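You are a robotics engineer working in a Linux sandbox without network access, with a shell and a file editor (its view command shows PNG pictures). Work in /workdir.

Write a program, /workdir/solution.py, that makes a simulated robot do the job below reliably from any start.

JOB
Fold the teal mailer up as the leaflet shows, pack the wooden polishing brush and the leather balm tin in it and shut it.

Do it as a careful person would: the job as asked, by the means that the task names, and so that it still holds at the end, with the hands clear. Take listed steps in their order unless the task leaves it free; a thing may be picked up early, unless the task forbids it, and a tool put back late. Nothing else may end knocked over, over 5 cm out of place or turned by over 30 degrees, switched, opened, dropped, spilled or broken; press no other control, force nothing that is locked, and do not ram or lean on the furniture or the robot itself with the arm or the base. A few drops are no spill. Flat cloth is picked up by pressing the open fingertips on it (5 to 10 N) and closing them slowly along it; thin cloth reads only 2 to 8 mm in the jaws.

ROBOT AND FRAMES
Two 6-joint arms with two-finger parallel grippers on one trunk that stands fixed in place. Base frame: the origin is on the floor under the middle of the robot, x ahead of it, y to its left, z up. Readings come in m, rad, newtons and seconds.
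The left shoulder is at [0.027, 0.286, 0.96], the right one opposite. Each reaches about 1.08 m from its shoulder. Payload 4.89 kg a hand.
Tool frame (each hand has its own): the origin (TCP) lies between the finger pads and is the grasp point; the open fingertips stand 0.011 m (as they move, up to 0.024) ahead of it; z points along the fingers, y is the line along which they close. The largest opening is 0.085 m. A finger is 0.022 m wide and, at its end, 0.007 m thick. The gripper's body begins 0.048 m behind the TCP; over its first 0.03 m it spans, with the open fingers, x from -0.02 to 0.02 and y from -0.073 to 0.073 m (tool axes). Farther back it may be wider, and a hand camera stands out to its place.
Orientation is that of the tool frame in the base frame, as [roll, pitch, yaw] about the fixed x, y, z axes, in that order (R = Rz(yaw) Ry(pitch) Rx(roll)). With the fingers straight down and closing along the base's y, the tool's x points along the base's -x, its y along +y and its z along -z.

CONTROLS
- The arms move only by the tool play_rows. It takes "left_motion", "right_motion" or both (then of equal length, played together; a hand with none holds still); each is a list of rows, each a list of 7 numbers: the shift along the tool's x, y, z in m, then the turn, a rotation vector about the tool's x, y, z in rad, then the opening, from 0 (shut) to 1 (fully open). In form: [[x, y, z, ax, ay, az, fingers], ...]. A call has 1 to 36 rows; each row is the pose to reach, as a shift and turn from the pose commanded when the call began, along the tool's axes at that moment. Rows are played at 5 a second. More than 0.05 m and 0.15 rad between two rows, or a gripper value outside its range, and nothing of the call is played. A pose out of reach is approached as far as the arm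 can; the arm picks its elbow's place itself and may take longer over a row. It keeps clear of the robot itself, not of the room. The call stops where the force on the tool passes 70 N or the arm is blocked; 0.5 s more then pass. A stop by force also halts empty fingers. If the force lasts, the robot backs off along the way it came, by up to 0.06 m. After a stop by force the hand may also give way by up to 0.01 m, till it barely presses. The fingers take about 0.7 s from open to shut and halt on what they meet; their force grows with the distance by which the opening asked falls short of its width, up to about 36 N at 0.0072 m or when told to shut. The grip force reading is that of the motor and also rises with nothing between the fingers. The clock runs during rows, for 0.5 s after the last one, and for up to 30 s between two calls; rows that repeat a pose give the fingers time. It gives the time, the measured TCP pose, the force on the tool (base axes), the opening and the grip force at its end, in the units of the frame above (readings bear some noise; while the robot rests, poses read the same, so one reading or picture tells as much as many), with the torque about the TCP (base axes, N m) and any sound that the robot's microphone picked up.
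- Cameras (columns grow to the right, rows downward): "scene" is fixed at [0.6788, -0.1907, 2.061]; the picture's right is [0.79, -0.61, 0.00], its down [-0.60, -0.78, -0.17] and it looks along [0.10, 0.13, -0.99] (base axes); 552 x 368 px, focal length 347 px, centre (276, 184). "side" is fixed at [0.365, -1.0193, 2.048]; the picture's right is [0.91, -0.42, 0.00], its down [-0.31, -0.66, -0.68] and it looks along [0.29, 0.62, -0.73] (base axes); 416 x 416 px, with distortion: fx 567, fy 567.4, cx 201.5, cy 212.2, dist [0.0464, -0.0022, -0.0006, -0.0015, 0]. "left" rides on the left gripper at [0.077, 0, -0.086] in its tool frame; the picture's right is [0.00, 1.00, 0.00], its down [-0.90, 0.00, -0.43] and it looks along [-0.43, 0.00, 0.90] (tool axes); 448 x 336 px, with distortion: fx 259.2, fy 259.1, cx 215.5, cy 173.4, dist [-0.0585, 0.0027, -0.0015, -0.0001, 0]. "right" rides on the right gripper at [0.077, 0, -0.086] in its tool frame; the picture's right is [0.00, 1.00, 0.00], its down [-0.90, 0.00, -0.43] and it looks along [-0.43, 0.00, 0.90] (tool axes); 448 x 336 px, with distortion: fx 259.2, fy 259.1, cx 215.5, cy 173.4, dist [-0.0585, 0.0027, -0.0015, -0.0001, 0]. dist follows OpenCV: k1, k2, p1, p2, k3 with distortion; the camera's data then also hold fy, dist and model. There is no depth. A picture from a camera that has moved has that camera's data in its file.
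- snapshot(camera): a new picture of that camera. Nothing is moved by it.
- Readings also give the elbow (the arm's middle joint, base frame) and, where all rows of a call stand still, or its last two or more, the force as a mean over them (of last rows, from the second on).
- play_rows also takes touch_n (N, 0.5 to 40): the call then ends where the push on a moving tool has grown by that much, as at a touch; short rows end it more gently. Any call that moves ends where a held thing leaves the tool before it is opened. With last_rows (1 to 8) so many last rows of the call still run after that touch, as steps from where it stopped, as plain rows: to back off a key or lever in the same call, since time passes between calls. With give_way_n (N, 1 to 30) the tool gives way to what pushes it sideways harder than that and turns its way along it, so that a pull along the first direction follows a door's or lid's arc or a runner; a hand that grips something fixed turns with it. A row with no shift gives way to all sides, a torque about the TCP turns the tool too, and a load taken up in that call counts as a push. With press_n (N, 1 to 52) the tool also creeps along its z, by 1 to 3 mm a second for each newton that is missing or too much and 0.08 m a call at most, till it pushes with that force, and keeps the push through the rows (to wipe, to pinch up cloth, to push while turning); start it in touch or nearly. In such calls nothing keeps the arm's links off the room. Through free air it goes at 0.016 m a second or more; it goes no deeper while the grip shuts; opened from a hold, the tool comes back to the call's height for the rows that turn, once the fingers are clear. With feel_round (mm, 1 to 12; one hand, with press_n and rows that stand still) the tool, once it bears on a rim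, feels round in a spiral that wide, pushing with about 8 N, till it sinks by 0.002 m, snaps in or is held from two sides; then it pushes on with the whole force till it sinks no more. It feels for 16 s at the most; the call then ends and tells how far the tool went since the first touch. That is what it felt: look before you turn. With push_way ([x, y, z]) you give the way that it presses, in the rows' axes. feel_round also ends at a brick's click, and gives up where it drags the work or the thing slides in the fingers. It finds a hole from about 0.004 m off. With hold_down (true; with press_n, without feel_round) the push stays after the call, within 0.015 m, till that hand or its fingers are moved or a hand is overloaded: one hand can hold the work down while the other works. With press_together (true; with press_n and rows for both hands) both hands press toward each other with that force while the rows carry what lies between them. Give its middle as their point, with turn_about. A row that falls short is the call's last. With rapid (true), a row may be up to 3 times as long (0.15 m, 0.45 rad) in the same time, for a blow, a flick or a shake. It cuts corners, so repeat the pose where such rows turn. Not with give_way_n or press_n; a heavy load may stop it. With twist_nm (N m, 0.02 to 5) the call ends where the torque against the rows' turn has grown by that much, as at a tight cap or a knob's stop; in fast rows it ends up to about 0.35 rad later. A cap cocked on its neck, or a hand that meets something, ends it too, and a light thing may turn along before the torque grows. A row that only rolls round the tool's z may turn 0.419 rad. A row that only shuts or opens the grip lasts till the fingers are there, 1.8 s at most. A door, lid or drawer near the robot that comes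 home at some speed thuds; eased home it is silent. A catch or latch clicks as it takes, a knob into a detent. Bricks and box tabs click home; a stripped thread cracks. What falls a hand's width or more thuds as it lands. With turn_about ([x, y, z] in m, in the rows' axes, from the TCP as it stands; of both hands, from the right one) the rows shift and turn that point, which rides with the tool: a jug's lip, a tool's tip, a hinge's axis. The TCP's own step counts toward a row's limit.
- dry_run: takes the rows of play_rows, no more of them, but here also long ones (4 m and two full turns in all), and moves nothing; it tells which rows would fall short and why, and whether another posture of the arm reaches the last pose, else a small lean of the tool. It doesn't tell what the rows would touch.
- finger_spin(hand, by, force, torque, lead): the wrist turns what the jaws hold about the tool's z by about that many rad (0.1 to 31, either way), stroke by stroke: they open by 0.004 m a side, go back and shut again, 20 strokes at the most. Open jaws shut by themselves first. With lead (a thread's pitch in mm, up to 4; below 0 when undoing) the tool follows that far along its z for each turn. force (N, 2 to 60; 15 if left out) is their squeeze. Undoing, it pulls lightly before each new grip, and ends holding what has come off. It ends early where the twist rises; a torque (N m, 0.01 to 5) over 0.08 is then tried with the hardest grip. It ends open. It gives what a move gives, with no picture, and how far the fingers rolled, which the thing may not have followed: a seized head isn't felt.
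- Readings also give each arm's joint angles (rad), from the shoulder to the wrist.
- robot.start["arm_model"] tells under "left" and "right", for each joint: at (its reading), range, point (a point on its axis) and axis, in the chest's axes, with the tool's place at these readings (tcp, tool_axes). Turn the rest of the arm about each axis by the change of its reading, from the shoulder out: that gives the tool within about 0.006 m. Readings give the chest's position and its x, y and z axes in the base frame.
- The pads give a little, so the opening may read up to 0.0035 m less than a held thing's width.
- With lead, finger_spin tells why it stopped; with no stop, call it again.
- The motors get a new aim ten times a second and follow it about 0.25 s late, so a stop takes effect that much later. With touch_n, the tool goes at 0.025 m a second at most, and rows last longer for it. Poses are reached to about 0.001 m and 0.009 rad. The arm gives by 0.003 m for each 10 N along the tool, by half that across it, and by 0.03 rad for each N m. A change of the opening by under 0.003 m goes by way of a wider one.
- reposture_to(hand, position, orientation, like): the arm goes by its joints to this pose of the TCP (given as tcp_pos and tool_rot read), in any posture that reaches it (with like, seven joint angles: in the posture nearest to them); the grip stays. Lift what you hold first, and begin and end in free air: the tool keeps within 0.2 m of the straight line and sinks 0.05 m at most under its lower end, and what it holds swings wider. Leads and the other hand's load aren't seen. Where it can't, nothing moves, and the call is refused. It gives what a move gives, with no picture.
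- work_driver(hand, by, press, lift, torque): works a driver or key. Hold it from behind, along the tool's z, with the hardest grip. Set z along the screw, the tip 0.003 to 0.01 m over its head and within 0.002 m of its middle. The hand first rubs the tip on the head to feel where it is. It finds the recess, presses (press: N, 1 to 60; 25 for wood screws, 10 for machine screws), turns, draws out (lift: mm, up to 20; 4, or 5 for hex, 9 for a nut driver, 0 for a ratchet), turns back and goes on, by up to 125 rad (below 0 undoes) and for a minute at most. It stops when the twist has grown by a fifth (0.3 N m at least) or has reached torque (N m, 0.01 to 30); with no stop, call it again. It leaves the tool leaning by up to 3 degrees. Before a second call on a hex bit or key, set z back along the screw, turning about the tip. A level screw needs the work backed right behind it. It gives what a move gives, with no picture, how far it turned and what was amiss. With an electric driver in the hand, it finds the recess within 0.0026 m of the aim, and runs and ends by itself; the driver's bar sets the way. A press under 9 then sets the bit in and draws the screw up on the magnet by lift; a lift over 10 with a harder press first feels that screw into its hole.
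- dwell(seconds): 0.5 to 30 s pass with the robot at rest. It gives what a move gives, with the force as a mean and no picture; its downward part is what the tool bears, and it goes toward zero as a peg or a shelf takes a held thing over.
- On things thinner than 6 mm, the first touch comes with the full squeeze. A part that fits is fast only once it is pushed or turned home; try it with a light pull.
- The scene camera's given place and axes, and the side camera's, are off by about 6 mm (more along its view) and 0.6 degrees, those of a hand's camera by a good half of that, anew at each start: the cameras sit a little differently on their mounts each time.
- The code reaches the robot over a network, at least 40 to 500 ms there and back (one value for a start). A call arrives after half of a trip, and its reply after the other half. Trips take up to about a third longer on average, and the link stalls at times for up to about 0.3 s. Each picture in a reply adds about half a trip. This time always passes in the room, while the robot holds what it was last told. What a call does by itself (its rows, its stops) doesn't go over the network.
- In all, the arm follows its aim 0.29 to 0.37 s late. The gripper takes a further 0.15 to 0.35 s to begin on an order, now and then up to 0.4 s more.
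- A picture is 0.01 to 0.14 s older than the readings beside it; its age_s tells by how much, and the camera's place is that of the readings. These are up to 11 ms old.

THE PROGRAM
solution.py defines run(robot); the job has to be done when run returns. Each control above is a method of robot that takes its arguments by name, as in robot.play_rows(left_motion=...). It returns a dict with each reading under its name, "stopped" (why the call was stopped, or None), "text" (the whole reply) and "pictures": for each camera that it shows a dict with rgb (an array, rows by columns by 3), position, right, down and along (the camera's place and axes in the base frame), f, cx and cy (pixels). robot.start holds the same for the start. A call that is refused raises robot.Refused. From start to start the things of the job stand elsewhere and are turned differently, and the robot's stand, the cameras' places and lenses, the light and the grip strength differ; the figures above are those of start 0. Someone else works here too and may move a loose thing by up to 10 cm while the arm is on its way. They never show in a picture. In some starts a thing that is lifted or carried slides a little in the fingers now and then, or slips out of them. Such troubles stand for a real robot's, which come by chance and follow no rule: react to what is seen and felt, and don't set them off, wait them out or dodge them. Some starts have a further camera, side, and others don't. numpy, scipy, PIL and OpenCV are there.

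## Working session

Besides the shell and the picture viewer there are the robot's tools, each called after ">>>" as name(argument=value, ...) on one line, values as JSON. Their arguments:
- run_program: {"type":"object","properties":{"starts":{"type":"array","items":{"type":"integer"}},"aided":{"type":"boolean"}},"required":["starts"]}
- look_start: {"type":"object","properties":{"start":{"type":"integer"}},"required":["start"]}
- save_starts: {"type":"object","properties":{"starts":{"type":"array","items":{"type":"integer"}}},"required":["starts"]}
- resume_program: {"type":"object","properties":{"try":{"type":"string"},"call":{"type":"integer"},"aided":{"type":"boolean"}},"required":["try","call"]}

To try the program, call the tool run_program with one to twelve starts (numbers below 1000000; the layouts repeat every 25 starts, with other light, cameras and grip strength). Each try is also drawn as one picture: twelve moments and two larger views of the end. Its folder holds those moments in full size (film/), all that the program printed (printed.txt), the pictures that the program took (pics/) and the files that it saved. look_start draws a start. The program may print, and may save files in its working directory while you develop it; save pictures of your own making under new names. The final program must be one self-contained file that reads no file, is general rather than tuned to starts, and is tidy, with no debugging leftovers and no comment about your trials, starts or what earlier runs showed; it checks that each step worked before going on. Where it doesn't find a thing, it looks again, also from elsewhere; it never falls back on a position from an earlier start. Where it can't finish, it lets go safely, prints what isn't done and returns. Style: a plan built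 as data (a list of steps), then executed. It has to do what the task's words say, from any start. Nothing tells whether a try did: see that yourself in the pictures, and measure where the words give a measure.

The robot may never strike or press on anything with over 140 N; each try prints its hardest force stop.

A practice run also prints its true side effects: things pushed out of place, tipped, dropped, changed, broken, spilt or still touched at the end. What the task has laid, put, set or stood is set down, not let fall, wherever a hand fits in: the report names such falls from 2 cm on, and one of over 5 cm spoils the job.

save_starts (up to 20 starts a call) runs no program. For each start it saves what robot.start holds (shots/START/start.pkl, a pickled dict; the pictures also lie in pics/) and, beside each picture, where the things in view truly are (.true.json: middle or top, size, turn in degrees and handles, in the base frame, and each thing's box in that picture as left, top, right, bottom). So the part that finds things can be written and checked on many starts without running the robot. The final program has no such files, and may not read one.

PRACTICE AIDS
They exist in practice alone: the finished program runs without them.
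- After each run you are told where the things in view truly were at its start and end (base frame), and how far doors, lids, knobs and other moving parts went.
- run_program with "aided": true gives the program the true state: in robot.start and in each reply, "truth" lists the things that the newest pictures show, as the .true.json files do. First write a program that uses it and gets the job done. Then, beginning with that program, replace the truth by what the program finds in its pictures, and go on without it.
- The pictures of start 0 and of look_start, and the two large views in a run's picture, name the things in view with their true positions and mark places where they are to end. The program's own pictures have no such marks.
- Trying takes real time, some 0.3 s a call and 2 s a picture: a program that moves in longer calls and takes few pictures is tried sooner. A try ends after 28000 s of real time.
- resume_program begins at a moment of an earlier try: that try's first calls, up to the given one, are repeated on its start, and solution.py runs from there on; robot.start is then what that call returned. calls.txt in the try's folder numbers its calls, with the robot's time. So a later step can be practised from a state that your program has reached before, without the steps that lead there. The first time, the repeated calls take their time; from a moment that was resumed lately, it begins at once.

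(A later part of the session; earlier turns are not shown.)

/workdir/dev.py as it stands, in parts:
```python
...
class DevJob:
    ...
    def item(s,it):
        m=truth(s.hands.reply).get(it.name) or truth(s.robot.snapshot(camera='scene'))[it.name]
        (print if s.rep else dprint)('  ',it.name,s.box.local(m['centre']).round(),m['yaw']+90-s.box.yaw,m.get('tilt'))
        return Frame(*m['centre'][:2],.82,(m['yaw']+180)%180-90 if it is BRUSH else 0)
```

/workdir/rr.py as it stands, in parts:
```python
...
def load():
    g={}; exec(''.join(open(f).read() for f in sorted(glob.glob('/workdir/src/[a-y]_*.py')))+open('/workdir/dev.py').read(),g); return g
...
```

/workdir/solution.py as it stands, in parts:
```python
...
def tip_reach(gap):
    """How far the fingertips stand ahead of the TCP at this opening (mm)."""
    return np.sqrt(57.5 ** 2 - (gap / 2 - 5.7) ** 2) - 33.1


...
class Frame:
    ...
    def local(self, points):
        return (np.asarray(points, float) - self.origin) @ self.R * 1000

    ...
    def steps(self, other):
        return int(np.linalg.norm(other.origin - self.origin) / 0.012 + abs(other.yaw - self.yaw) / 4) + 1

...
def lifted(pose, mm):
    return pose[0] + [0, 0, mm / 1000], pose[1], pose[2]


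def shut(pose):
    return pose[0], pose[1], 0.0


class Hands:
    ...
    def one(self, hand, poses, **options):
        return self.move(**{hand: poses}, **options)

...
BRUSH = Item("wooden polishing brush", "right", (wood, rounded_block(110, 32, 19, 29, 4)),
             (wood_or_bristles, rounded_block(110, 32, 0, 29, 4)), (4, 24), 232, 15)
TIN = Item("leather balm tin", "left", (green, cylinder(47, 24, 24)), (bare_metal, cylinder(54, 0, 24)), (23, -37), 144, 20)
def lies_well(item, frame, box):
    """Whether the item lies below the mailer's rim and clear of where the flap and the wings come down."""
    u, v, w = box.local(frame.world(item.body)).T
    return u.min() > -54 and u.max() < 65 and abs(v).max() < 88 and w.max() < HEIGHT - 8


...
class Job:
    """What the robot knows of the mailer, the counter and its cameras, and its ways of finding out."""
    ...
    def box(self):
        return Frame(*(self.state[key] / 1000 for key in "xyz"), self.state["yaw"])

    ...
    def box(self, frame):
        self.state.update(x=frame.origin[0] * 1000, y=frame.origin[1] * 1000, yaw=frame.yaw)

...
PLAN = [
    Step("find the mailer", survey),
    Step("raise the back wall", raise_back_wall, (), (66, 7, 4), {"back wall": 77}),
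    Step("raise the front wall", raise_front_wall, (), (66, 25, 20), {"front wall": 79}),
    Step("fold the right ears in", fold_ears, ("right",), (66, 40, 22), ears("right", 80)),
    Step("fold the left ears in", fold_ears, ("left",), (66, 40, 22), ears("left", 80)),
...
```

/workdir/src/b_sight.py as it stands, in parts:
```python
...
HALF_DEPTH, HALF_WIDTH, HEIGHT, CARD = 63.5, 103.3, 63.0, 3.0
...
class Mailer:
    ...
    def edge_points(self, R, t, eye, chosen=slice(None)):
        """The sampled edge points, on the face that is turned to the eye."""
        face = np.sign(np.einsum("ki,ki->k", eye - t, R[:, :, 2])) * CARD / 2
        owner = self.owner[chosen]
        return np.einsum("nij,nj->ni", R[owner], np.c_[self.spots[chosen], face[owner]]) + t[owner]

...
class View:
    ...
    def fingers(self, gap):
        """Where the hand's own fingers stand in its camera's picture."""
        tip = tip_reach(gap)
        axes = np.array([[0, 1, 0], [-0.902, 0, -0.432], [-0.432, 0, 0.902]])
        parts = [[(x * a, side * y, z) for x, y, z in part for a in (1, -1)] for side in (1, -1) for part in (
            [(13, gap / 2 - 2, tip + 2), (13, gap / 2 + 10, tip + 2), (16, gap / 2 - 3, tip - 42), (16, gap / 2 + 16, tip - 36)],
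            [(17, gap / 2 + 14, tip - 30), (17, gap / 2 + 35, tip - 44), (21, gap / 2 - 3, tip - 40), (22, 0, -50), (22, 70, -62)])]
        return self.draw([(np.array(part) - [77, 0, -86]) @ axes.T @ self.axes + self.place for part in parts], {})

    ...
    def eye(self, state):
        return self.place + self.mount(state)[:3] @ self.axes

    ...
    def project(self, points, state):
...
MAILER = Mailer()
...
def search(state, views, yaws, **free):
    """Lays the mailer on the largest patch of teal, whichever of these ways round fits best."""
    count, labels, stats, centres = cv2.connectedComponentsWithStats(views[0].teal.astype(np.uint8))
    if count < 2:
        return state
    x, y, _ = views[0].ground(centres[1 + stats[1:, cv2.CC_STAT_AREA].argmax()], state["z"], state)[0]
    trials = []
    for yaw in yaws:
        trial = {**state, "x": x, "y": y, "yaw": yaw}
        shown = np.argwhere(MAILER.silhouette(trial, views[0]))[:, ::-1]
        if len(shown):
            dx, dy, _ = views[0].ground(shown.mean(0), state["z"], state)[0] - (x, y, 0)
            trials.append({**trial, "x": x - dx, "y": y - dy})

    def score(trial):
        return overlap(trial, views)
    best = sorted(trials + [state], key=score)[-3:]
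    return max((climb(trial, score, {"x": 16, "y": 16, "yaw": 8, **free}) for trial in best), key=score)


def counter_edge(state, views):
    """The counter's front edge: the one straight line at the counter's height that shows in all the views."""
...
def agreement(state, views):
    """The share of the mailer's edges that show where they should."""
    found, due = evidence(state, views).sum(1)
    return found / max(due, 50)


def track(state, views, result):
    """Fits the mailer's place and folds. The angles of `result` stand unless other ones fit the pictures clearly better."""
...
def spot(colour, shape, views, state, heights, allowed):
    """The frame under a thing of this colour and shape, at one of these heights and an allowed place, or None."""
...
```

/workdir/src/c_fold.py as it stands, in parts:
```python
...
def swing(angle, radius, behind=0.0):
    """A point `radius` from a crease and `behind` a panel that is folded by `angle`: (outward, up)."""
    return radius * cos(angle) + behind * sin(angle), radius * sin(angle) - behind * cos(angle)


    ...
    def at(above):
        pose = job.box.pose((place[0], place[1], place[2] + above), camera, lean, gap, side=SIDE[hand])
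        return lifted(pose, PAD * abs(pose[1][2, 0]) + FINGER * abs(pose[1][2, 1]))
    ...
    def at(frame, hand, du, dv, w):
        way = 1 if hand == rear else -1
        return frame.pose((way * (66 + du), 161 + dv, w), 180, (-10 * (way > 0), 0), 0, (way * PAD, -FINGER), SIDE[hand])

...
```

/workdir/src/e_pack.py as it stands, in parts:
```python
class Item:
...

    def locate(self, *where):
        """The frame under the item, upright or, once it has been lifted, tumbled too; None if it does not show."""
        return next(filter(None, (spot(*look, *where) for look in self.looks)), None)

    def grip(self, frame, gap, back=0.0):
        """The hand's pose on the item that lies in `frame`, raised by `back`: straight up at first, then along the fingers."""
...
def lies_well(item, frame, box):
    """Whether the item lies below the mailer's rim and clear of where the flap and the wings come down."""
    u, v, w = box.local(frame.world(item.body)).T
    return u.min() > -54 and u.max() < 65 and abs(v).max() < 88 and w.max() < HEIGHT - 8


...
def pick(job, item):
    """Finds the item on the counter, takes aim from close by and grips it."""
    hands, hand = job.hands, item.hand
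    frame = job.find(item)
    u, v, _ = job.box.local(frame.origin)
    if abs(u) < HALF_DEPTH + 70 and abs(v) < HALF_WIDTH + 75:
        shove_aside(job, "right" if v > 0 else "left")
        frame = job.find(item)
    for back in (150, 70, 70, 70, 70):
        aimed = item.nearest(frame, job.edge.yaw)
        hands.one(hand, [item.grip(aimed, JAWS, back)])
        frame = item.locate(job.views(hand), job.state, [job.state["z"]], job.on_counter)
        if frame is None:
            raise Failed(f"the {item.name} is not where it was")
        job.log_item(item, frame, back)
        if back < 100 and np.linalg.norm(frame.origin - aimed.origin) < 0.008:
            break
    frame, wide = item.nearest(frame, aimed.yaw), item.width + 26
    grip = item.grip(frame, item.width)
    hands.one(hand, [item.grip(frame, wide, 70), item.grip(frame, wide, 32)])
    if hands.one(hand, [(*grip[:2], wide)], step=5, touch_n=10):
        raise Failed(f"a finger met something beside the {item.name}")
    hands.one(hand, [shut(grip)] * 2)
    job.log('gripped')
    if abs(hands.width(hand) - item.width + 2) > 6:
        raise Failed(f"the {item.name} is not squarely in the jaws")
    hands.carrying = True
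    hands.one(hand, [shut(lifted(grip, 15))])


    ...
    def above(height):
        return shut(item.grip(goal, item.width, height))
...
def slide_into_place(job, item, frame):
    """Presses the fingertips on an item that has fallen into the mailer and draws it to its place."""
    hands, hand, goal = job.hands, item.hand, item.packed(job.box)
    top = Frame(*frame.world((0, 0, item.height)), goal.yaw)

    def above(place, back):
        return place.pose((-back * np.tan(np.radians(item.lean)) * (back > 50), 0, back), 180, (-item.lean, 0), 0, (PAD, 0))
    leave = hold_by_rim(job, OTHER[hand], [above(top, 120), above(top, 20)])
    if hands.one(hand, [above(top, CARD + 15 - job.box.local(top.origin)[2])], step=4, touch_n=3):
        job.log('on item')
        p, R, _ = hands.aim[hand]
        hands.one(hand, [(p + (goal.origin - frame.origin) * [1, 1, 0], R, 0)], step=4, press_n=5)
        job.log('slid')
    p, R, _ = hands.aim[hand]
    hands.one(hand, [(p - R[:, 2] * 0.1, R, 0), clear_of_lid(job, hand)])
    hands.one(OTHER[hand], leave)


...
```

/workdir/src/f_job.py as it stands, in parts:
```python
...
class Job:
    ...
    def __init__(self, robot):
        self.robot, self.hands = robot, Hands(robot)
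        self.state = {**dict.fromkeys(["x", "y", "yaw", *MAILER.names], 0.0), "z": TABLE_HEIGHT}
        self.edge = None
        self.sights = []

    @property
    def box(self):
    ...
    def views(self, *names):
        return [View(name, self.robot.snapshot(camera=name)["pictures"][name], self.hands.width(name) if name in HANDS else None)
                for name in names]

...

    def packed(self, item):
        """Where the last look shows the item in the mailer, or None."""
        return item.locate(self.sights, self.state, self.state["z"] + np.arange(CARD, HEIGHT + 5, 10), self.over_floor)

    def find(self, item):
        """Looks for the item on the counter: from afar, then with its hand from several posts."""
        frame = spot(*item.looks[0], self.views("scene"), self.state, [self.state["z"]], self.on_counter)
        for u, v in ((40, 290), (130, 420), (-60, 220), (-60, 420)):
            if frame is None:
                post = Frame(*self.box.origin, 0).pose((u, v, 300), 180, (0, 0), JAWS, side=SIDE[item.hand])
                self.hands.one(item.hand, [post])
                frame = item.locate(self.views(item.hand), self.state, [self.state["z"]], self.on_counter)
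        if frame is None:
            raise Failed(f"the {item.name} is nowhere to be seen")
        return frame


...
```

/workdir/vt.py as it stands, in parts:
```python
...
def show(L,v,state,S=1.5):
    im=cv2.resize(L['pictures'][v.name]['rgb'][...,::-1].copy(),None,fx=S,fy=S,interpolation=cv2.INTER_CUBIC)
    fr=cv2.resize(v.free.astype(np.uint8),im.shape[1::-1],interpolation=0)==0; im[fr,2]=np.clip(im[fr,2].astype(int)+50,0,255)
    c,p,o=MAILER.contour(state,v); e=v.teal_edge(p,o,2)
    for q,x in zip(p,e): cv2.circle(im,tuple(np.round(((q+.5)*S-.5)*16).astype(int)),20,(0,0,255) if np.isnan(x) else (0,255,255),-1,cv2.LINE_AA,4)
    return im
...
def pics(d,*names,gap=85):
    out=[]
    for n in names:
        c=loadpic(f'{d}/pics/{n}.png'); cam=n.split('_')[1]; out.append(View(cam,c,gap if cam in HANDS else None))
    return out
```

```bash
cd /workdir; python3 - <<'E'
def sub(f,a,b):
    s=open(f).read(); assert s.count(a)==1,(f,a,s.count(a)); open(f,'w').write(s.replace(a,b))
sub('src/e_pack.py','''    def locate(self, *where):
        """The frame under the item, upright or, once it has been lifted, tumbled too; None if it does not show."""
        return next(filter(None, (spot(*look, *where) for look in self.looks)), None)

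''','')
sub('src/e_pack.py','frame = item.locate(job.views(hand), job.state, [job.state["z"]], job.on_counter)','frame = job.locate(item, job.views(hand), [0], job.on_counter)')
sub('src/e_pack.py','''    hands.carrying = True
    hands.one(hand, [shut(lifted(grip, 15))])''','''    hands.carrying = True
    job.handled.add(item)
    hands.one(hand, [shut(lifted(grip, 15))])''')
sub('src/e_pack.py','w.max() < HEIGHT - 8','w.max() < HEIGHT - 5')
sub('src/e_pack.py','[above(top, 120), above(top, 20)]','[above(top, 120), above(top, 40)]')
sub('src/f_job.py','''        self.sights = []

''','''        self.sights = []        # the hands' latest pictures of the mailer
        self.handled = set()    # the items that have been lifted, and so may have fallen

''')
sub('src/f_job.py','''    def packed(self, item):
        """Where the last look shows the item in the mailer, or None."""
        return item.locate(self.sights, self.state, self.state["z"] + np.arange(CARD, HEIGHT + 5, 10), self.over_floor)
''','''    def locate(self, item, views, heights, allowed):
        """The frame under the item, at one of these heights above the counter; None if it does not show."""
        looks = item.looks if item in self.handled else item.looks[:1]
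        frames = (spot(*look, views, self.state, self.state["z"] + np.array(heights), allowed) for look in looks)
        return next(filter(None, frames), None)

    def packed(self, item):
        """Where the last look shows the item in the mailer, or None."""
        if item not in self.handled:
            return None
        return self.locate(item, self.sights, np.arange(CARD, HEIGHT + 5, 10), self.over_floor)
''')
sub('src/f_job.py','frame = item.locate(self.views(item.hand), self.state, [self.state["z"]], self.on_counter)','frame = self.locate(item, self.views(item.hand), [0], self.on_counter)')
E
sed -n 300,312p src/b_sight.py >/dev/null; sed -n 112,122p src/b_sight.py
cat > mkfinal.py <<'E'
import glob,re,ast
HEAD='''"""Folds the teal mailer up, packs the polishing brush and the balm tin in it and shuts it.

PLAN, at the end of the file, lists the steps. Before a step the mailer is slid to where that step needs it; after it a
model of the folded sheet is fitted to the hand cameras' pictures, and the step is repeated if its result does not show.
"""
'''
src=''.join(open(f).read() for f in sorted(glob.glob('src/[a-y]_*.py')))
out=HEAD+''.join(l for l in src.splitlines(True) if not re.search(r'\b(job|self)\.log(_\w+)?\(|dprint\(',l))
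tree=ast.parse(out)
open('solution.py','w').write(out); open('final.py','w').write(out)
# lint
loads=[n.id for n in ast.walk(tree) if isinstance(n,ast.Name) and isinstance(n.ctx,ast.Load)]+[n.attr for n in ast.walk(tree) if isinstance(n,ast.Attribute) and isinstance(n.ctx,ast.Load)]
for n in ast.walk(tree):
    if isinstance(n,(ast.FunctionDef,ast.ClassDef)) and n.name not in loads and n.name not in('run','__init__'): print('unused def',n.name)
    if isinstance(n,ast.Attribute) and isinstance(n.ctx,ast.Store) and n.attr not in loads: print('unused attr',n.attr)
    if isinstance(n,ast.FunctionDef):
        L={m.id for m in ast.walk(n) if isinstance(m,ast.Name) and isinstance(m.ctx,ast.Load)}
        S={m.id for m in ast.walk(n) if isinstance(m,ast.Name) and isinstance(m.ctx,ast.Store)}|{a.arg for a in n.args.args}
        for u in S-L:
            if not u.startswith('_') and u!='self': print('unused local',n.name,u)
for n in tree.body:
    if isinstance(n,ast.Assign):
        for m in ast.walk(n.targets[0]):
            if isinstance(m,ast.Name) and m.id not in loads: print('unused global',m.id)
print(len(out.splitlines()),'lines; longest',max(map(len,out.splitlines())), sum(len(l)>130 for l in out.splitlines()),'over 130')
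E
python3 mkfinal.py; awk 'length>130{print FNR": "length}' solution.py | tr '\n' ' '
```

```text
    def __init__(self, name, picture, gap=None):
        self.name, self.focal = name, picture["f"]
        self.place = np.array(picture["position"]) * 1000
        self.axes = np.array([picture[k] for k in ("right", "down", "along")])
        self.matrix = np.array([[self.focal, 0, picture["cx"]], [0, picture.get("fy", self.focal), picture["cy"]], [0, 0, 1]])
        self.dist = np.array(picture.get("dist", np.zeros(5)), float)
        rgb = picture["rgb"].astype(np.float32)
        grey = rgb[(np.ptp(rgb, axis=2) < 0.22 * rgb.max(2)) & (rgb.min(2) > 35) & (rgb.max(2) < 245)]
        if len(grey) > 500:
            rgb = rgb / np.median(grey / grey[:, 1:2], axis=0)
        red, green, blue = cv2.split(cv2.GaussianBlur(rgb, (0, 0), 0.6))
unused local search labels
1306 lines; longest 151 6 over 130
327: 132 433: 131 448: 141 492: 131 506: 134 692: 151 
```

```bash
cd /workdir; python3 - <<'E'
def sub(f,a,b):
    s=open(f).read(); assert s.count(a)==1,(f,a,s.count(a)); open(f,'w').write(s.replace(a,b))
sub('src/b_sight.py','count, labels, stats, centres','count, _, stats, centres')
E
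for n in 327 433 448 492 506 692; do sed -n "$((n-1)),$((n+1))p" solution.py; echo ---; done
```

```text
            [(13, gap / 2 - 2, tip + 2), (13, gap / 2 + 10, tip + 2), (16, gap / 2 - 3, tip - 42), (16, gap / 2 + 16, tip - 36)],
            [(17, gap / 2 + 14, tip - 30), (17, gap / 2 + 35, tip - 44), (21, gap / 2 - 3, tip - 40), (22, 0, -50), (22, 70, -62)])]
        return self.draw([(np.array(part) - [77, 0, -86]) @ axes.T @ self.axes + self.place for part in parts], {})
---
        R, t = MAILER.placed(trial)
        return np.concatenate([np.sum((view.project(MAILER.edge_points(R, t, view.eye(trial), chosen), trial) - seen) * outward, 1)
                               for view, chosen, seen, outward in matches])
---
            weight = 0.5 / (1 + ((error + slope @ step) / (0.3 * reach)) ** 2)
            step = -np.linalg.solve(slope.T @ (slope * weight[:, None]) + np.diag(stiffness), slope.T @ (weight * error) + stiffness * drift)
        state = {**state, **{key: state.get(key, 0.0) + d for key, d in zip(keys, step)}}
---
    yaws = np.arange(-12, 12.1, 0.25)
    sums = np.array([sum(np.interp(xs - y * np.tan(np.radians(yaw)), xs, row, 0, 0) for y, row in zip(ys, steps)) for yaw in yaws])
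    turn, place = np.unravel_index(sums.argmax(), sums.shape)
---
    def fit(trial, loose=4):
        folds = {name: loose if name in result else 4 for name in MAILER.names if trial[name] > 10 or name in result or name == "lid"}
        return refine(trial, views, {"x": 30, "y": 30, "yaw": 15, **folds})
---
    hands.one("right", [at(45, -25)] + [at(*swing(a, 46, b)) for a, b in
                                       ((0, 18), (20, 10), (40, 3), (60, 1.5), (80, 1.5), (100, 1.5), (115, 1.5), (128, 1.5), (136, 1.5), (140, 1.5))])
    hands.wait(SETTING)
---
```

```bash
cd /workdir; python3 - <<'E'
def sub(f,a,b):
    s=open(f).read(); assert s.count(a)==1,(f,a,s.count(a)); open(f,'w').write(s.replace(a,b))
sub('src/b_sight.py','''        parts = [[(x * a, side * y, z) for x, y, z in part for a in (1, -1)] for side in (1, -1) for part in (
            [(13, gap / 2 - 2, tip + 2), (13, gap / 2 + 10, tip + 2), (16, gap / 2 - 3, tip - 42), (16, gap / 2 + 16, tip - 36)],
            [(17, gap / 2 + 14, tip - 30), (17, gap / 2 + 35, tip - 44), (21, gap / 2 - 3, tip - 40), (22, 0, -50), (22, 70, -62)])]
''','''        pad = [(13, half - 2, tip + 2), (13, half + 10, tip + 2), (16, half - 3, tip - 42), (16, half + 16, tip - 36)]
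        link = [(17, half + 14, tip - 30), (17, half + 35, tip - 44), (21, half - 3, tip - 40), (22, 0, -50), (22, 70, -62)]
        parts = [[(x * a, side * y, z) for x, y, z in part for a in (1, -1)] for side in (1, -1) for part in (pad, link)]
''')
sub('src/b_sight.py','''        tip = tip_reach(gap)
        axes =''','''        tip, half = tip_reach(gap), gap / 2
        axes =''')
sub('src/b_sight.py','''        return np.concatenate([np.sum((view.project(MAILER.edge_points(R, t, view.eye(trial), chosen), trial) - seen) * outward, 1)
                               for view, chosen, seen, outward in matches])
''','''        return np.concatenate([
            np.sum((view.project(MAILER.edge_points(R, t, view.eye(trial), chosen), trial) - seen) * outward, 1)
            for view, chosen, seen, outward in matches])
''')
sub('src/b_sight.py','''            step = -np.linalg.solve(slope.T @ (slope * weight[:, None]) + np.diag(stiffness), slope.T @ (weight * error) + stiffness * drift)
''','''            curvature = slope.T @ (slope * weight[:, None]) + np.diag(stiffness)
            step = -np.linalg.solve(curvature, slope.T @ (weight * error) + stiffness * drift)
''')
sub('src/b_sight.py','''    sums = np.array([sum(np.interp(xs - y * np.tan(np.radians(yaw)), xs, row, 0, 0) for y, row in zip(ys, steps)) for yaw in yaws])
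''','''    sums = np.array([sum(np.interp(xs - y * slant, xs, row, 0, 0) for y, row in zip(ys, steps))
                     for slant in np.tan(np.radians(yaws))])
''')
sub('src/b_sight.py','''        folds = {name: loose if name in result else 4 for name in MAILER.names if trial[name] > 10 or name in result or name == "lid"}
''','''        folds = {name: loose if name in result else 4 for name in MAILER.names
                 if trial[name] > 10 or name in result or name == "lid"}
''')
sub('src/c_fold.py','''    hands.one("right", [at(45, -25)] + [at(*swing(a, 46, b)) for a, b in
                                       ((0, 18), (20, 10), (40, 3), (60, 1.5), (80, 1.5), (100, 1.5), (115, 1.5), (128, 1.5), (136, 1.5), (140, 1.5))])
''','''    hands.one("right", [at(45, -25)] + [at(*swing(a, 46, behind)) for a, behind in ((0, 18), (20, 10), (40, 3))]
              + [at(*swing(a, 46, 1.5)) for a in (60, 80, 100, 115, 128, 136, 140)])
''')
E
python3 mkfinal.py; grep -n "open(\|pickle\|truth\|import " solution.py; grep -n "#" solution.py | cut -c1-150 | head -40; python3 - <<'E'
import pickle,glob,sys
sys.path.insert(0,'/workdir')
from vt import *
d='runs/035_start21'; st=pickle.load(open(sorted(glob.glob(d+'/state*.pkl'))[-1],'rb'))['state']
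vs=pics(d,'324_left','325_right')
class R: start=pickle.load(open(sorted(glob.glob('shots/*/start.pkl'))[0],'rb'))
j=Job(R); j.state=st; j.sights=vs
print(j.packed(TIN)); j.handled|={TIN,BRUSH}
for it in (TIN,BRUSH):
    f=j.packed(it); print(j.box.local(f.origin).round(), lies_well(it,f,j.box))
print(agreement(track(st,vs,{}),vs), counter_edge(st,vs).origin)
E
```

```text
1310 lines; longest 130 0 over 130
6:import re
7:from typing import Callable, NamedTuple
9:import cv2
10:import numpy as np
11:from scipy.spatial.transform import Rotation
16:JAWS = 85.0          # widest opening, mm
17:PAD = 11.0           # half a finger's width, mm
18:FINGER = 6.5         # a finger's thickness at its end, mm
19:STIFFNESS = 2.2      # how hard a fingertip pushes for each mm that it is held back, N
107:        self.trail = []         # both hands' poses, row by row, since they last stood clear
108:        self.bearing = {}       # how hard a hand that holds the work down is to press
196:# The mailer's dimensions in its own frame (mm): u toward the lid, v to the left.
199:BEVEL = 4.0          # how far the counter's rounded nose stands out from the line that shows
622:WALL_REST = 75.0     # where an overfolded wall springs back to, degrees
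623:SETTING = 7.0        # how long a crease is held overfolded so that it takes its set, s
834:BACK_TILT = 86.0     # how the back wall stands once the side walls have caught its ears, degrees
835:HINGE = np.array([HALF_DEPTH, CARD / 2]) + swing(BACK_TILT, HEIGHT)   # the lid's crease (u, w)
1065:TABLE_HEIGHT = 760.0    # where the search for the counter's height begins, mm
1066:WORK_SIDE = -35.0       # the mailer is folded this far to the left of the robot's middle, mm
1067:OVERVIEW = ((-110, 120, 280), 140, (-23, 19))     # where the hands wait and watch: place, camera's bearing, lean
1068:OVERHEAD = ((-45, 95, 250), 90, (0, 5))           # from here the whole floor shows
1069:SIDELONG = ((0, 220, 120), 90, (0, 45))           # from here the lid shows edge on
1080:        self.sights = []        # the hands' latest pictures of the mailer
1081:        self.handled = set()    # the items that have been lifted, and so may have fallen
1238:    station: tuple = ()     # where the mailer has to lie first: depth behind the edge, slack (mm), slack (degrees)
1239:    result: dict = {}       # the crease angles that the step leaves
1240:    slack: float = 16.0     # how many degrees these may fall short
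1241:    check: Callable = None  # a closer look, with the same arguments; it returns what is amiss
None
[ 12. -17.   3.] True
[ 4. 26.  3.] True
0.8962655601659751 [0.59095988 0.         0.82008322]
```

>>> run_program(starts=[100,101,102,103,104,105,106,107,108,109,110,111], aided=false)

```text
start 100: the program ran to its end; ended at 544 s after 236 calls; force stops 0; side effects: none; picture: runs/036_start100/film.png
truly, at the start (base frame, m): teal mailer middle [0.723, -0.018, 0.821], turned -75.0 degrees; wooden polishing brush middle [0.771, -0.364, 0.834], turned -119.0 degrees; teal mailer inside top [0.726, -0.017, 0.823], turned -75.0 degrees; leather balm tin middle [0.752, 0.274, 0.832], turned -93.0 degrees; teal mailer right front ear middle [0.664, -0.166, 0.821], turned to -0.0 degrees (shut 90.0, open 0.0); teal mailer left front ear middle [0.599, 0.083, 0.821], turned to -0.0 degrees (shut 90.0, open 0.0); teal mailer front wall middle [0.63, -0.042, 0.821], turned to 0.0 degrees (shut 90.0, open 0.0); teal mailer left inner wall middle [0.671, 0.179, 0.821], turned to 0.0 degrees (shut 90.0, open 0.0); teal mailer left wall top middle [0.68, 0.146, 0.821], turned to 0.0 degrees (shut 90.0, open 0.0); teal mailer right outer wall middle [0.757, -0.149, 0.821], turned to 0.0 degrees (shut 90.0, open 0.0); teal mailer right wall top middle [0.766, -0.182, 0.821], turned to 0.0 degrees (shut 90.0, open 0.0); teal mailer right inner wall middle [0.774, -0.216, 0.821], turned to 0.0 degrees (shut 90.0, open 0.0); teal mailer left outer wall middle [0.688, 0.113, 0.821], turned to 0.0 degrees (shut 90.0, open 0.0); teal mailer left back ear middle [0.781, 0.13, 0.821], turned to 0.0 degrees (shut 90.0, open 0.0); teal mailer right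 back ear middle [0.846, -0.119, 0.821], turned to 0.0 degrees (shut 90.0, open 0.0); teal mailer back wall middle [0.815, 0.006, 0.821], turned to -0.0 degrees (shut 90.0, open 0.0)
truly, at the end (base frame, m): teal mailer middle [0.672, -0.158, 0.821], turned -90.0 degrees; wooden polishing brush middle [0.677, -0.135, 0.837], turned -38.0 degrees; teal mailer inside top [0.676, -0.158, 0.823], turned -90.0 degrees; leather balm tin middle [0.695, -0.195, 0.835], turned -128.0 degrees; teal mailer left wall top middle [0.671, -0.058, 0.884], turned to 91.8 degrees (shut 90.0, open 0.0); teal mailer right wall top middle [0.672, -0.259, 0.884], turned to 90.9 degrees (shut 90.0, open 0.0); teal mailer left front ear middle [0.635, -0.058, 0.853], turned to 89.5 degrees (shut 90.0, open 0.0); teal mailer right front ear middle [0.636, -0.259, 0.853], turned to 89.5 degrees (shut 90.0, open 0.0); teal mailer left lid wing middle [0.671, -0.071, 0.859], turned to 101.3 degrees (shut 90.0, open 0.0); teal mailer right lid wing middle [0.672, -0.246, 0.859], turned to 101.3 degrees (shut 90.0, open 0.0); teal mailer left outer wall middle [0.671, -0.055, 0.853], turned to 89.6 degrees (shut 90.0, open 0.0); teal mailer right outer wall middle [0.672, -0.262, 0.853], turned to 89.6 degrees (shut 90.0, open 0.0); teal mailer left inner wall middle [0.671, -0.062, 0.853], turned to 87.5 degrees (shut 90.0, open 0.0); teal mailer lid middle [0.672, -0.158, 0.882], turned to 90.9 degrees (shut 90.0, open 0.0); teal mailer right inner wall middle [0.672, -0.255, 0.853], turned to 88.5 degrees (shut 90.0, open 0.0); teal mailer front wall middle [0.606, -0.159, 0.853], turned to 87.2 degrees (shut 90.0, open 0.0)
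truly, parts that move: teal mailer right front ear turns from 90 (shut) to 0 (open) degrees: -0 at the start, -2.2 to 154.8 on the way, 89.5 at the end; teal mailer left front ear turns from 90 (shut) to 0 (open) degrees: -0 at the start, -2.2 to 155.3 on the way, 89.5 at the end; teal mailer front wall turns from 90 (shut) to 0 (open) degrees: 0 at the start, -4.7 to 135.5 on the way, 87.2 at the end; teal mailer left inner wall turns from 90 (shut) to 0 (open) degrees: 0 at the start, 0 to 110.5 on the way, 87.5 at the end; teal mailer left wall top turns from 90 (shut) to 0 (open) degrees: 0 at the start, 0 to 94.3 on the way, 91.8 at the end; teal mailer right outer wall turns from 90 (shut) to 0 (open) degrees: 0 at the start, 0 to 90.4 on the way, 89.6 at the end; teal mailer right wall top turns from 90 (shut) to 0 (open) degrees: 0 at the start, 0 to 98.5 on the way, 90.9 at the end; teal mailer right inner wall turns from 90 (shut) to 0 (open) degrees: 0 at the start, 0 to 109.4 on the way, 88.5 at the end
Trying to lock the left side wall: the left outer wall stands at 52 degrees; the left wall top stands at 22 degrees; the left inner wall stands at 13 degrees.
The mailer is folded, packed and shut.

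start 101: the program ran to its end; ended at 535 s after 224 calls; force stops 0; side effects: none; picture: runs/036_start101/film.png
truly, at the start (base frame, m): teal mailer middle [0.76, -0.09, 0.821], turned -103.0 degrees; wooden polishing brush middle [0.844, -0.354, 0.834], turned -106.0 degrees; teal mailer inside top [0.764, -0.091, 0.823], turned -103.0 degrees; leather balm tin middle [0.8, 0.32, 0.832], turned -95.0 degrees; teal mailer right front ear middle [0.638, -0.193, 0.821], turned to -0.0 degrees (shut 90.0, open 0.0); teal mailer right inner wall middle [0.712, -0.289, 0.821], turned to 0.0 degrees (shut 90.0, open 0.0); teal mailer right wall top middle [0.72, -0.255, 0.821], turned to 0.0 degrees (shut 90.0, open 0.0); teal mailer right outer wall middle [0.728, -0.222, 0.821], turned to 0.0 degrees (shut 90.0, open 0.0); teal mailer right back ear middle [0.821, -0.237, 0.821], turned to 0.0 degrees (shut 90.0, open 0.0); teal mailer front wall middle [0.667, -0.068, 0.821], turned to 0.0 degrees (shut 90.0, open 0.0); teal mailer left front ear middle [0.698, 0.057, 0.821], turned to -0.0 degrees (shut 90.0, open 0.0); teal mailer back wall middle [0.853, -0.113, 0.821], turned to -0.0 degrees (shut 90.0, open 0.0); teal mailer right lid wing middle [0.918, -0.247, 0.821], turned to 0.0 degrees (shut 90.0, open 0.0); lace drawer middle [0.76, -0.217, 0.686], slid to 0.0 (shut 0.0, open 0.36); teal mailer left inner wall middle [0.807, 0.108, 0.821], turned to 0.0 degrees (shut 90.0, open 0.0)
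truly, at the end (base frame, m): teal mailer middle [0.676, -0.141, 0.821], turned -89.0 degrees; wooden polishing brush middle [0.679, -0.118, 0.837], turned -37.0 degrees; teal mailer inside top [0.68, -0.141, 0.823], turned -89.0 degrees; leather balm tin middle [0.701, -0.175, 0.835], turned -131.0 degrees; teal mailer left wall top middle [0.675, -0.041, 0.884], turned to 91.7 degrees (shut 90.0, open 0.0); teal mailer right wall top middle [0.677, -0.242, 0.884], turned to 92.1 degrees (shut 90.0, open 0.0); teal mailer left front ear middle [0.637, -0.042, 0.854], turned to 89.5 degrees (shut 90.0, open 0.0); teal mailer right front ear middle [0.639, -0.242, 0.854], turned to 89.5 degrees (shut 90.0, open 0.0); teal mailer left lid wing middle [0.675, -0.054, 0.859], turned to 101.5 degrees (shut 90.0, open 0.0); teal mailer left outer wall middle [0.675, -0.038, 0.853], turned to 89.6 degrees (shut 90.0, open 0.0); teal mailer left inner wall middle [0.675, -0.045, 0.853], turned to 87.6 degrees (shut 90.0, open 0.0); teal mailer right lid wing middle [0.677, -0.229, 0.859], turned to 101.5 degrees (shut 90.0, open 0.0); teal mailer lid middle [0.676, -0.141, 0.882], turned to 90.9 degrees (shut 90.0, open 0.0); teal mailer right outer wall middle [0.677, -0.245, 0.853], turned to 89.6 degrees (shut 90.0, open 0.0); teal mailer right inner wall middle [0.677, -0.238, 0.853], turned to 87.2 degrees (shut 90.0, open 0.0); teal mailer front wall middle [0.609, -0.142, 0.853], turned to 85.1 degrees (shut 90.0, open 0.0)
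truly, parts that move: teal mailer right front ear turns from 90 (shut) to 0 (open) degrees: -0 at the start, -0 to 156.5 on the way, 89.5 at the end; teal mailer right inner wall turns from 90 (shut) to 0 (open) degrees: 0 at the start, 0 to 109.2 on the way, 87.2 at the end; teal mailer right wall top turns from 90 (shut) to 0 (open) degrees: 0 at the start, 0 to 96.2 on the way, 92.1 at the end; teal mailer right outer wall turns from 90 (shut) to 0 (open) degrees: 0 at the start, 0 to 90.4 on the way, 89.6 at the end; teal mailer right back ear turns from 90 (shut) to 0 (open) degrees: 0 at the start, -0.6 to 151.8 on the way, 89.6 at the end; teal mailer front wall turns from 90 (shut) to 0 (open) degrees: 0 at the start, -4.7 to 133.5 on the way, 85.1 at the end; teal mailer left front ear turns from 90 (shut) to 0 (open) degrees: -0 at the start, -0 to 155.7 on the way, 89.5 at the end; teal mailer back wall turns from 90 (shut) to 0 (open) degrees: -0 at the start, -1 to 139.7 on the way, 91.2 at the end
Trying to lock the left side wall: the inner wall caught on the way down; the left outer wall stands at 52 degrees; the left wall top stands at 23 degrees; the left inner wall stands at 13 degrees.
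The mailer is folded, packed and shut.

start 102: the program ran to its end; ended at 462 s after 230 calls; force stops 0; side effects: none; picture: runs/036_start102/film.png
truly, at the start (base frame, m): teal mailer middle [0.729, -0.076, 0.821], turned -67.0 degrees; wooden polishing brush middle [0.838, -0.345, 0.834], turned -69.0 degrees; teal mailer inside top [0.732, -0.075, 0.823], turned -67.0 degrees; leather balm tin middle [0.783, 0.265, 0.832], turned -68.0 degrees; teal mailer left inner wall middle [0.648, 0.111, 0.821], turned to 0.0 degrees (shut 90.0, open 0.0); teal mailer left wall top middle [0.662, 0.08, 0.821], turned to 0.0 degrees (shut 90.0, open 0.0); teal mailer left front ear middle [0.591, 0.005, 0.821], turned to -0.0 degrees (shut 90.0, open 0.0); teal mailer left outer wall middle [0.675, 0.048, 0.821], turned to 0.0 degrees (shut 90.0, open 0.0); teal mailer left back ear middle [0.764, 0.079, 0.821], turned to 0.0 degrees (shut 90.0, open 0.0); teal mailer front wall middle [0.641, -0.114, 0.821], turned to 0.0 degrees (shut 90.0, open 0.0); teal mailer right front ear middle [0.693, -0.232, 0.821], turned to -0.0 degrees (shut 90.0, open 0.0); teal mailer left lid wing middle [0.858, 0.105, 0.821], turned to 0.0 degrees (shut 90.0, open 0.0); teal mailer right outer wall middle [0.782, -0.201, 0.821], turned to 0.0 degrees (shut 90.0, open 0.0); teal mailer right wall top middle [0.795, -0.233, 0.821], turned to 0.0 degrees (shut 90.0, open 0.0); teal mailer back wall middle [0.816, -0.039, 0.821], turned to -0.0 degrees (shut 90.0, open 0.0); teal mailer right inner wall middle [0.809, -0.264, 0.821], turned to 0.0 degrees (shut 90.0, open 0.0)
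truly, at the end (base frame, m): teal mailer middle [0.677, -0.042, 0.821], turned -90.0 degrees; wooden polishing brush middle [0.682, -0.022, 0.837], turned -38.0 degrees; teal mailer inside top [0.681, -0.042, 0.823], turned -90.0 degrees; leather balm tin middle [0.7, -0.077, 0.835], turned -103.0 degrees; teal mailer left wall top middle [0.677, 0.058, 0.885], turned to 90.0 degrees (shut 90.0, open 0.0); teal mailer right wall top middle [0.678, -0.142, 0.884], turned to 90.6 degrees (shut 90.0, open 0.0); teal mailer right front ear middle [0.641, -0.143, 0.854], turned to 89.5 degrees (shut 90.0, open 0.0); teal mailer left front ear middle [0.639, 0.058, 0.854], turned to 89.5 degrees (shut 90.0, open 0.0); teal mailer left lid wing middle [0.677, 0.045, 0.859], turned to 101.1 degrees (shut 90.0, open 0.0); teal mailer right lid wing middle [0.678, -0.13, 0.859], turned to 100.7 degrees (shut 90.0, open 0.0); teal mailer left outer wall middle [0.677, 0.061, 0.853], turned to 89.6 degrees (shut 90.0, open 0.0); teal mailer right outer wall middle [0.678, -0.146, 0.853], turned to 89.6 degrees (shut 90.0, open 0.0); teal mailer left inner wall middle [0.677, 0.054, 0.853], turned to 89.4 degrees (shut 90.0, open 0.0); teal mailer right inner wall middle [0.678, -0.139, 0.853], turned to 88.8 degrees (shut 90.0, open 0.0); teal mailer lid middle [0.678, -0.042, 0.882], turned to 90.9 degrees (shut 90.0, open 0.0); teal mailer front wall middle [0.611, -0.043, 0.853], turned to 86.2 degrees (shut 90.0, open 0.0)
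truly, parts that move: teal mailer left inner wall turns from 90 (shut) to 0 (open) degrees: 0 at the start, 0 to 110.8 on the way, 89.4 at the end; teal mailer left wall top turns from 90 (shut) to 0 (open) degrees: 0 at the start, -0.1 to 94.1 on the way, 90 at the end; teal mailer left front ear turns from 90 (shut) to 0 (open) degrees: -0 at the start, -2.8 to 156.3 on the way, 89.5 at the end; teal mailer left outer wall turns from 90 (shut) to 0 (open) degrees: 0 at the start, 0 to 95.6 on the way, 89.6 at the end; teal mailer left back ear turns from 90 (shut) to 0 (open) degrees: 0 at the start, -8.4 to 151.1 on the way, 89.6 at the end; teal mailer front wall turns from 90 (shut) to 0 (open) degrees: 0 at the start, -4.5 to 135.9 on the way, 86.2 at the end; teal mailer right front ear turns from 90 (shut) to 0 (open) degrees: -0 at the start, -2.8 to 154.2 on the way, 89.5 at the end; teal mailer left lid wing turns from 90 (shut) to 0 (open) degrees: 0 at the start, 0 to 172 on the way, 101.1 at the end
Trying to pack the polishing brush: a finger met something beside the wooden polishing brush; the wooden polishing brush does not lie well in the mailer.
The mailer is folded, packed and shut.

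start 103: the program ran to its end; ended at 81 s after 60 calls; force stops 0; side effects: none; picture: runs/036_start103/film.png
truly, at the start (base frame, m): teal mailer middle [0.746, -0.016, 0.821], turned -118.0 degrees; wooden polishing brush middle [0.742, -0.357, 0.834], turned -74.0 degrees; teal mailer inside top [0.75, -0.018, 0.823], turned -118.0 degrees; leather balm tin middle [0.774, 0.289, 0.832], turned -94.0 degrees; teal mailer right inner wall middle [0.65, -0.196, 0.821], turned to 0.0 degrees (shut 90.0, open 0.0); teal mailer right wall top middle [0.666, -0.166, 0.821], turned to 0.0 degrees (shut 90.0, open 0.0); teal mailer right front ear middle [0.602, -0.085, 0.821], turned to -0.0 degrees (shut 90.0, open 0.0); teal mailer right outer wall middle [0.682, -0.135, 0.821], turned to 0.0 degrees (shut 90.0, open 0.0); teal mailer left front ear middle [0.724, 0.142, 0.821], turned to -0.0 degrees (shut 90.0, open 0.0); teal mailer front wall middle [0.662, 0.029, 0.821], turned to 0.0 degrees (shut 90.0, open 0.0); teal mailer right back ear middle [0.768, -0.174, 0.821], turned to 0.0 degrees (shut 90.0, open 0.0); teal mailer left outer wall middle [0.81, 0.103, 0.821], turned to 0.0 degrees (shut 90.0, open 0.0); teal mailer left wall top middle [0.826, 0.134, 0.821], turned to 0.0 degrees (shut 90.0, open 0.0); teal mailer left inner wall middle [0.843, 0.164, 0.821], turned to 0.0 degrees (shut 90.0, open 0.0); teal mailer right lid wing middle [0.86, -0.208, 0.821], turned to 0.0 degrees (shut 90.0, open 0.0); teal mailer back wall middle [0.83, -0.061, 0.821], turned to -0.0 degrees (shut 90.0, open 0.0)
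truly, at the end (base frame, m): teal mailer middle [0.746, -0.016, 0.821], turned -118.0 degrees; wooden polishing brush middle [0.742, -0.357, 0.834], turned -74.0 degrees; teal mailer inside top [0.75, -0.018, 0.823], turned -118.0 degrees; leather balm tin middle [0.774, 0.289, 0.832], turned -94.0 degrees; teal mailer right wall top middle [0.666, -0.166, 0.821], turned to 0.0 degrees (shut 90.0, open 0.0); teal mailer right outer wall middle [0.682, -0.135, 0.821], turned to 0.0 degrees (shut 90.0, open 0.0); teal mailer right inner wall middle [0.65, -0.196, 0.821], turned to 0.0 degrees (shut 90.0, open 0.0); teal mailer right front ear middle [0.602, -0.085, 0.821], turned to -0.0 degrees (shut 90.0, open 0.0); teal mailer front wall middle [0.662, 0.029, 0.821], turned to 0.0 degrees (shut 90.0, open 0.0); teal mailer left front ear middle [0.724, 0.142, 0.821], turned to -0.0 degrees (shut 90.0, open 0.0); teal mailer right back ear middle [0.768, -0.174, 0.821], turned to 0.0 degrees (shut 90.0, open 0.0); teal mailer left outer wall middle [0.81, 0.103, 0.821], turned to 0.0 degrees (shut 90.0, open 0.0); teal mailer left wall top middle [0.826, 0.134, 0.821], turned to 0.0 degrees (shut 90.0, open 0.0); teal mailer back wall middle [0.83, -0.061, 0.821], turned to -0.0 degrees (shut 90.0, open 0.0); teal mailer left inner wall middle [0.843, 0.164, 0.821], turned to 0.0 degrees (shut 90.0, open 0.0); teal mailer right lid wing middle [0.86, -0.208, 0.821], turned to 0.0 degrees (shut 90.0, open 0.0)
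truly, parts that move: teal mailer right inner wall turns from 90 (shut) to 0 (open) degrees: 0 at the start, 0 to 0 on the way, 0 at the end; teal mailer right wall top turns from 90 (shut) to 0 (open) degrees: 0 at the start, 0 to 0 on the way, 0 at the end; teal mailer right front ear turns from 90 (shut) to 0 (open) degrees: -0 at the start, -0 to -0 on the way, -0 at the end; teal mailer right outer wall turns from 90 (shut) to 0 (open) degrees: 0 at the start, 0 to 0 on the way, 0 at the end; teal mailer left front ear turns from 90 (shut) to 0 (open) degrees: -0 at the start, -0 to -0 on the way, -0 at the end; teal mailer front wall turns from 90 (shut) to 0 (open) degrees: 0 at the start, 0 to 0 on the way, 0 at the end; teal mailer right back ear turns from 90 (shut) to 0 (open) degrees: 0 at the start, 0 to 0 on the way, 0 at the end; teal mailer left outer wall turns from 90 (shut) to 0 (open) degrees: 0 at the start, 0 to 0 on the way, 0 at the end
Trying to find the mailer: the views of the mailer do not agree.
Trying to find the mailer: the views of the mailer do not agree.
Trying to find the mailer: the views of the mailer do not agree.
Trying to find the mailer: the views of the mailer do not agree.
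Trying to find the mailer: the views of the mailer do not agree.
Not done: find the mailer, raise the back wall, raise the front wall, fold the right ears in, fold the left ears in, crease the left side wall, lock the left side wall, lock the right side wall, fold the left wing in, fold the right wing in, crease the tuck flap, pack the polishing brush, pack the balm tin, shut the lid.

start 104: the program ran to its end; ended at 533 s after 218 calls; force stops 0; side effects: none; picture: runs/036_start104/film.png
truly, at the start (base frame, m): teal mailer middle [0.751, 0.0, 0.821], turned -109.0 degrees; wooden polishing brush middle [0.768, -0.357, 0.834], turned -111.0 degrees; teal mailer inside top [0.755, -0.001, 0.823], turned -109.0 degrees; leather balm tin middle [0.798, 0.313, 0.832], turned -97.0 degrees; teal mailer left front ear middle [0.705, 0.153, 0.821], turned to -0.0 degrees (shut 90.0, open 0.0); teal mailer front wall middle [0.661, 0.032, 0.821], turned to 0.0 degrees (shut 90.0, open 0.0); teal mailer left outer wall middle [0.796, 0.128, 0.821], turned to 0.0 degrees (shut 90.0, open 0.0); teal mailer left wall top middle [0.807, 0.16, 0.821], turned to 0.0 degrees (shut 90.0, open 0.0); teal mailer left inner wall middle [0.819, 0.193, 0.821], turned to 0.0 degrees (shut 90.0, open 0.0); teal mailer right inner wall middle [0.683, -0.192, 0.821], turned to 0.0 degrees (shut 90.0, open 0.0); teal mailer right front ear middle [0.619, -0.09, 0.821], turned to -0.0 degrees (shut 90.0, open 0.0); teal mailer right wall top middle [0.694, -0.16, 0.821], turned to 0.0 degrees (shut 90.0, open 0.0); teal mailer right outer wall middle [0.706, -0.127, 0.821], turned to 0.0 degrees (shut 90.0, open 0.0); teal mailer left back ear middle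 [0.882, 0.09, 0.821], turned to 0.0 degrees (shut 90.0, open 0.0); teal mailer back wall middle [0.841, -0.032, 0.821], turned to -0.0 degrees (shut 90.0, open 0.0); teal mailer right back ear middle [0.797, -0.152, 0.821], turned to 0.0 degrees (shut 90.0, open 0.0)
truly, at the end (base frame, m): teal mailer middle [0.673, -0.05, 0.821], turned -89.0 degrees; wooden polishing brush middle [0.679, -0.026, 0.837], turned -37.0 degrees; teal mailer inside top [0.677, -0.05, 0.823], turned -89.0 degrees; leather balm tin middle [0.698, -0.088, 0.835], turned -133.0 degrees; teal mailer left wall top middle [0.672, 0.051, 0.884], turned to 91.1 degrees (shut 90.0, open 0.0); teal mailer right wall top middle [0.674, -0.15, 0.884], turned to 91.7 degrees (shut 90.0, open 0.0); teal mailer left front ear middle [0.635, 0.05, 0.853], turned to 89.5 degrees (shut 90.0, open 0.0); teal mailer right front ear middle [0.637, -0.15, 0.853], turned to 89.5 degrees (shut 90.0, open 0.0); teal mailer left lid wing middle [0.672, 0.038, 0.859], turned to 101.5 degrees (shut 90.0, open 0.0); teal mailer right lid wing middle [0.674, -0.137, 0.859], turned to 101.5 degrees (shut 90.0, open 0.0); teal mailer left outer wall middle [0.672, 0.054, 0.853], turned to 89.6 degrees (shut 90.0, open 0.0); teal mailer left inner wall middle [0.672, 0.047, 0.853], turned to 88.3 degrees (shut 90.0, open 0.0); teal mailer lid middle [0.674, -0.05, 0.882], turned to 90.9 degrees (shut 90.0, open 0.0); teal mailer right outer wall middle [0.674, -0.153, 0.853], turned to 89.6 degrees (shut 90.0, open 0.0); teal mailer right inner wall middle [0.674, -0.146, 0.853], turned to 87.6 degrees (shut 90.0, open 0.0); teal mailer front wall middle [0.607, -0.05, 0.853], turned to 86.5 degrees (shut 90.0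, open 0.0)
truly, parts that move: teal mailer left front ear turns from 90 (shut) to 0 (open) degrees: -0 at the start, -1.7 to 153.9 on the way, 89.5 at the end; teal mailer front wall turns from 90 (shut) to 0 (open) degrees: 0 at the start, -4.8 to 135.2 on the way, 86.5 at the end; teal mailer left outer wall turns from 90 (shut) to 0 (open) degrees: 0 at the start, 0 to 95.8 on the way, 89.6 at the end; teal mailer left wall top turns from 90 (shut) to 0 (open) degrees: 0 at the start, 0 to 97.9 on the way, 91.1 at the end; teal mailer left inner wall turns from 90 (shut) to 0 (open) degrees: 0 at the start, 0 to 107.9 on the way, 88.3 at the end; teal mailer right inner wall turns from 90 (shut) to 0 (open) degrees: 0 at the start, 0 to 109.7 on the way, 87.6 at the end; teal mailer right front ear turns from 90 (shut) to 0 (open) degrees: -0 at the start, -1.7 to 152.5 on the way, 89.5 at the end; teal mailer right wall top turns from 90 (shut) to 0 (open) degrees: 0 at the start, 0 to 98.2 on the way, 91.7 at the end
The mailer is folded, packed and shut.

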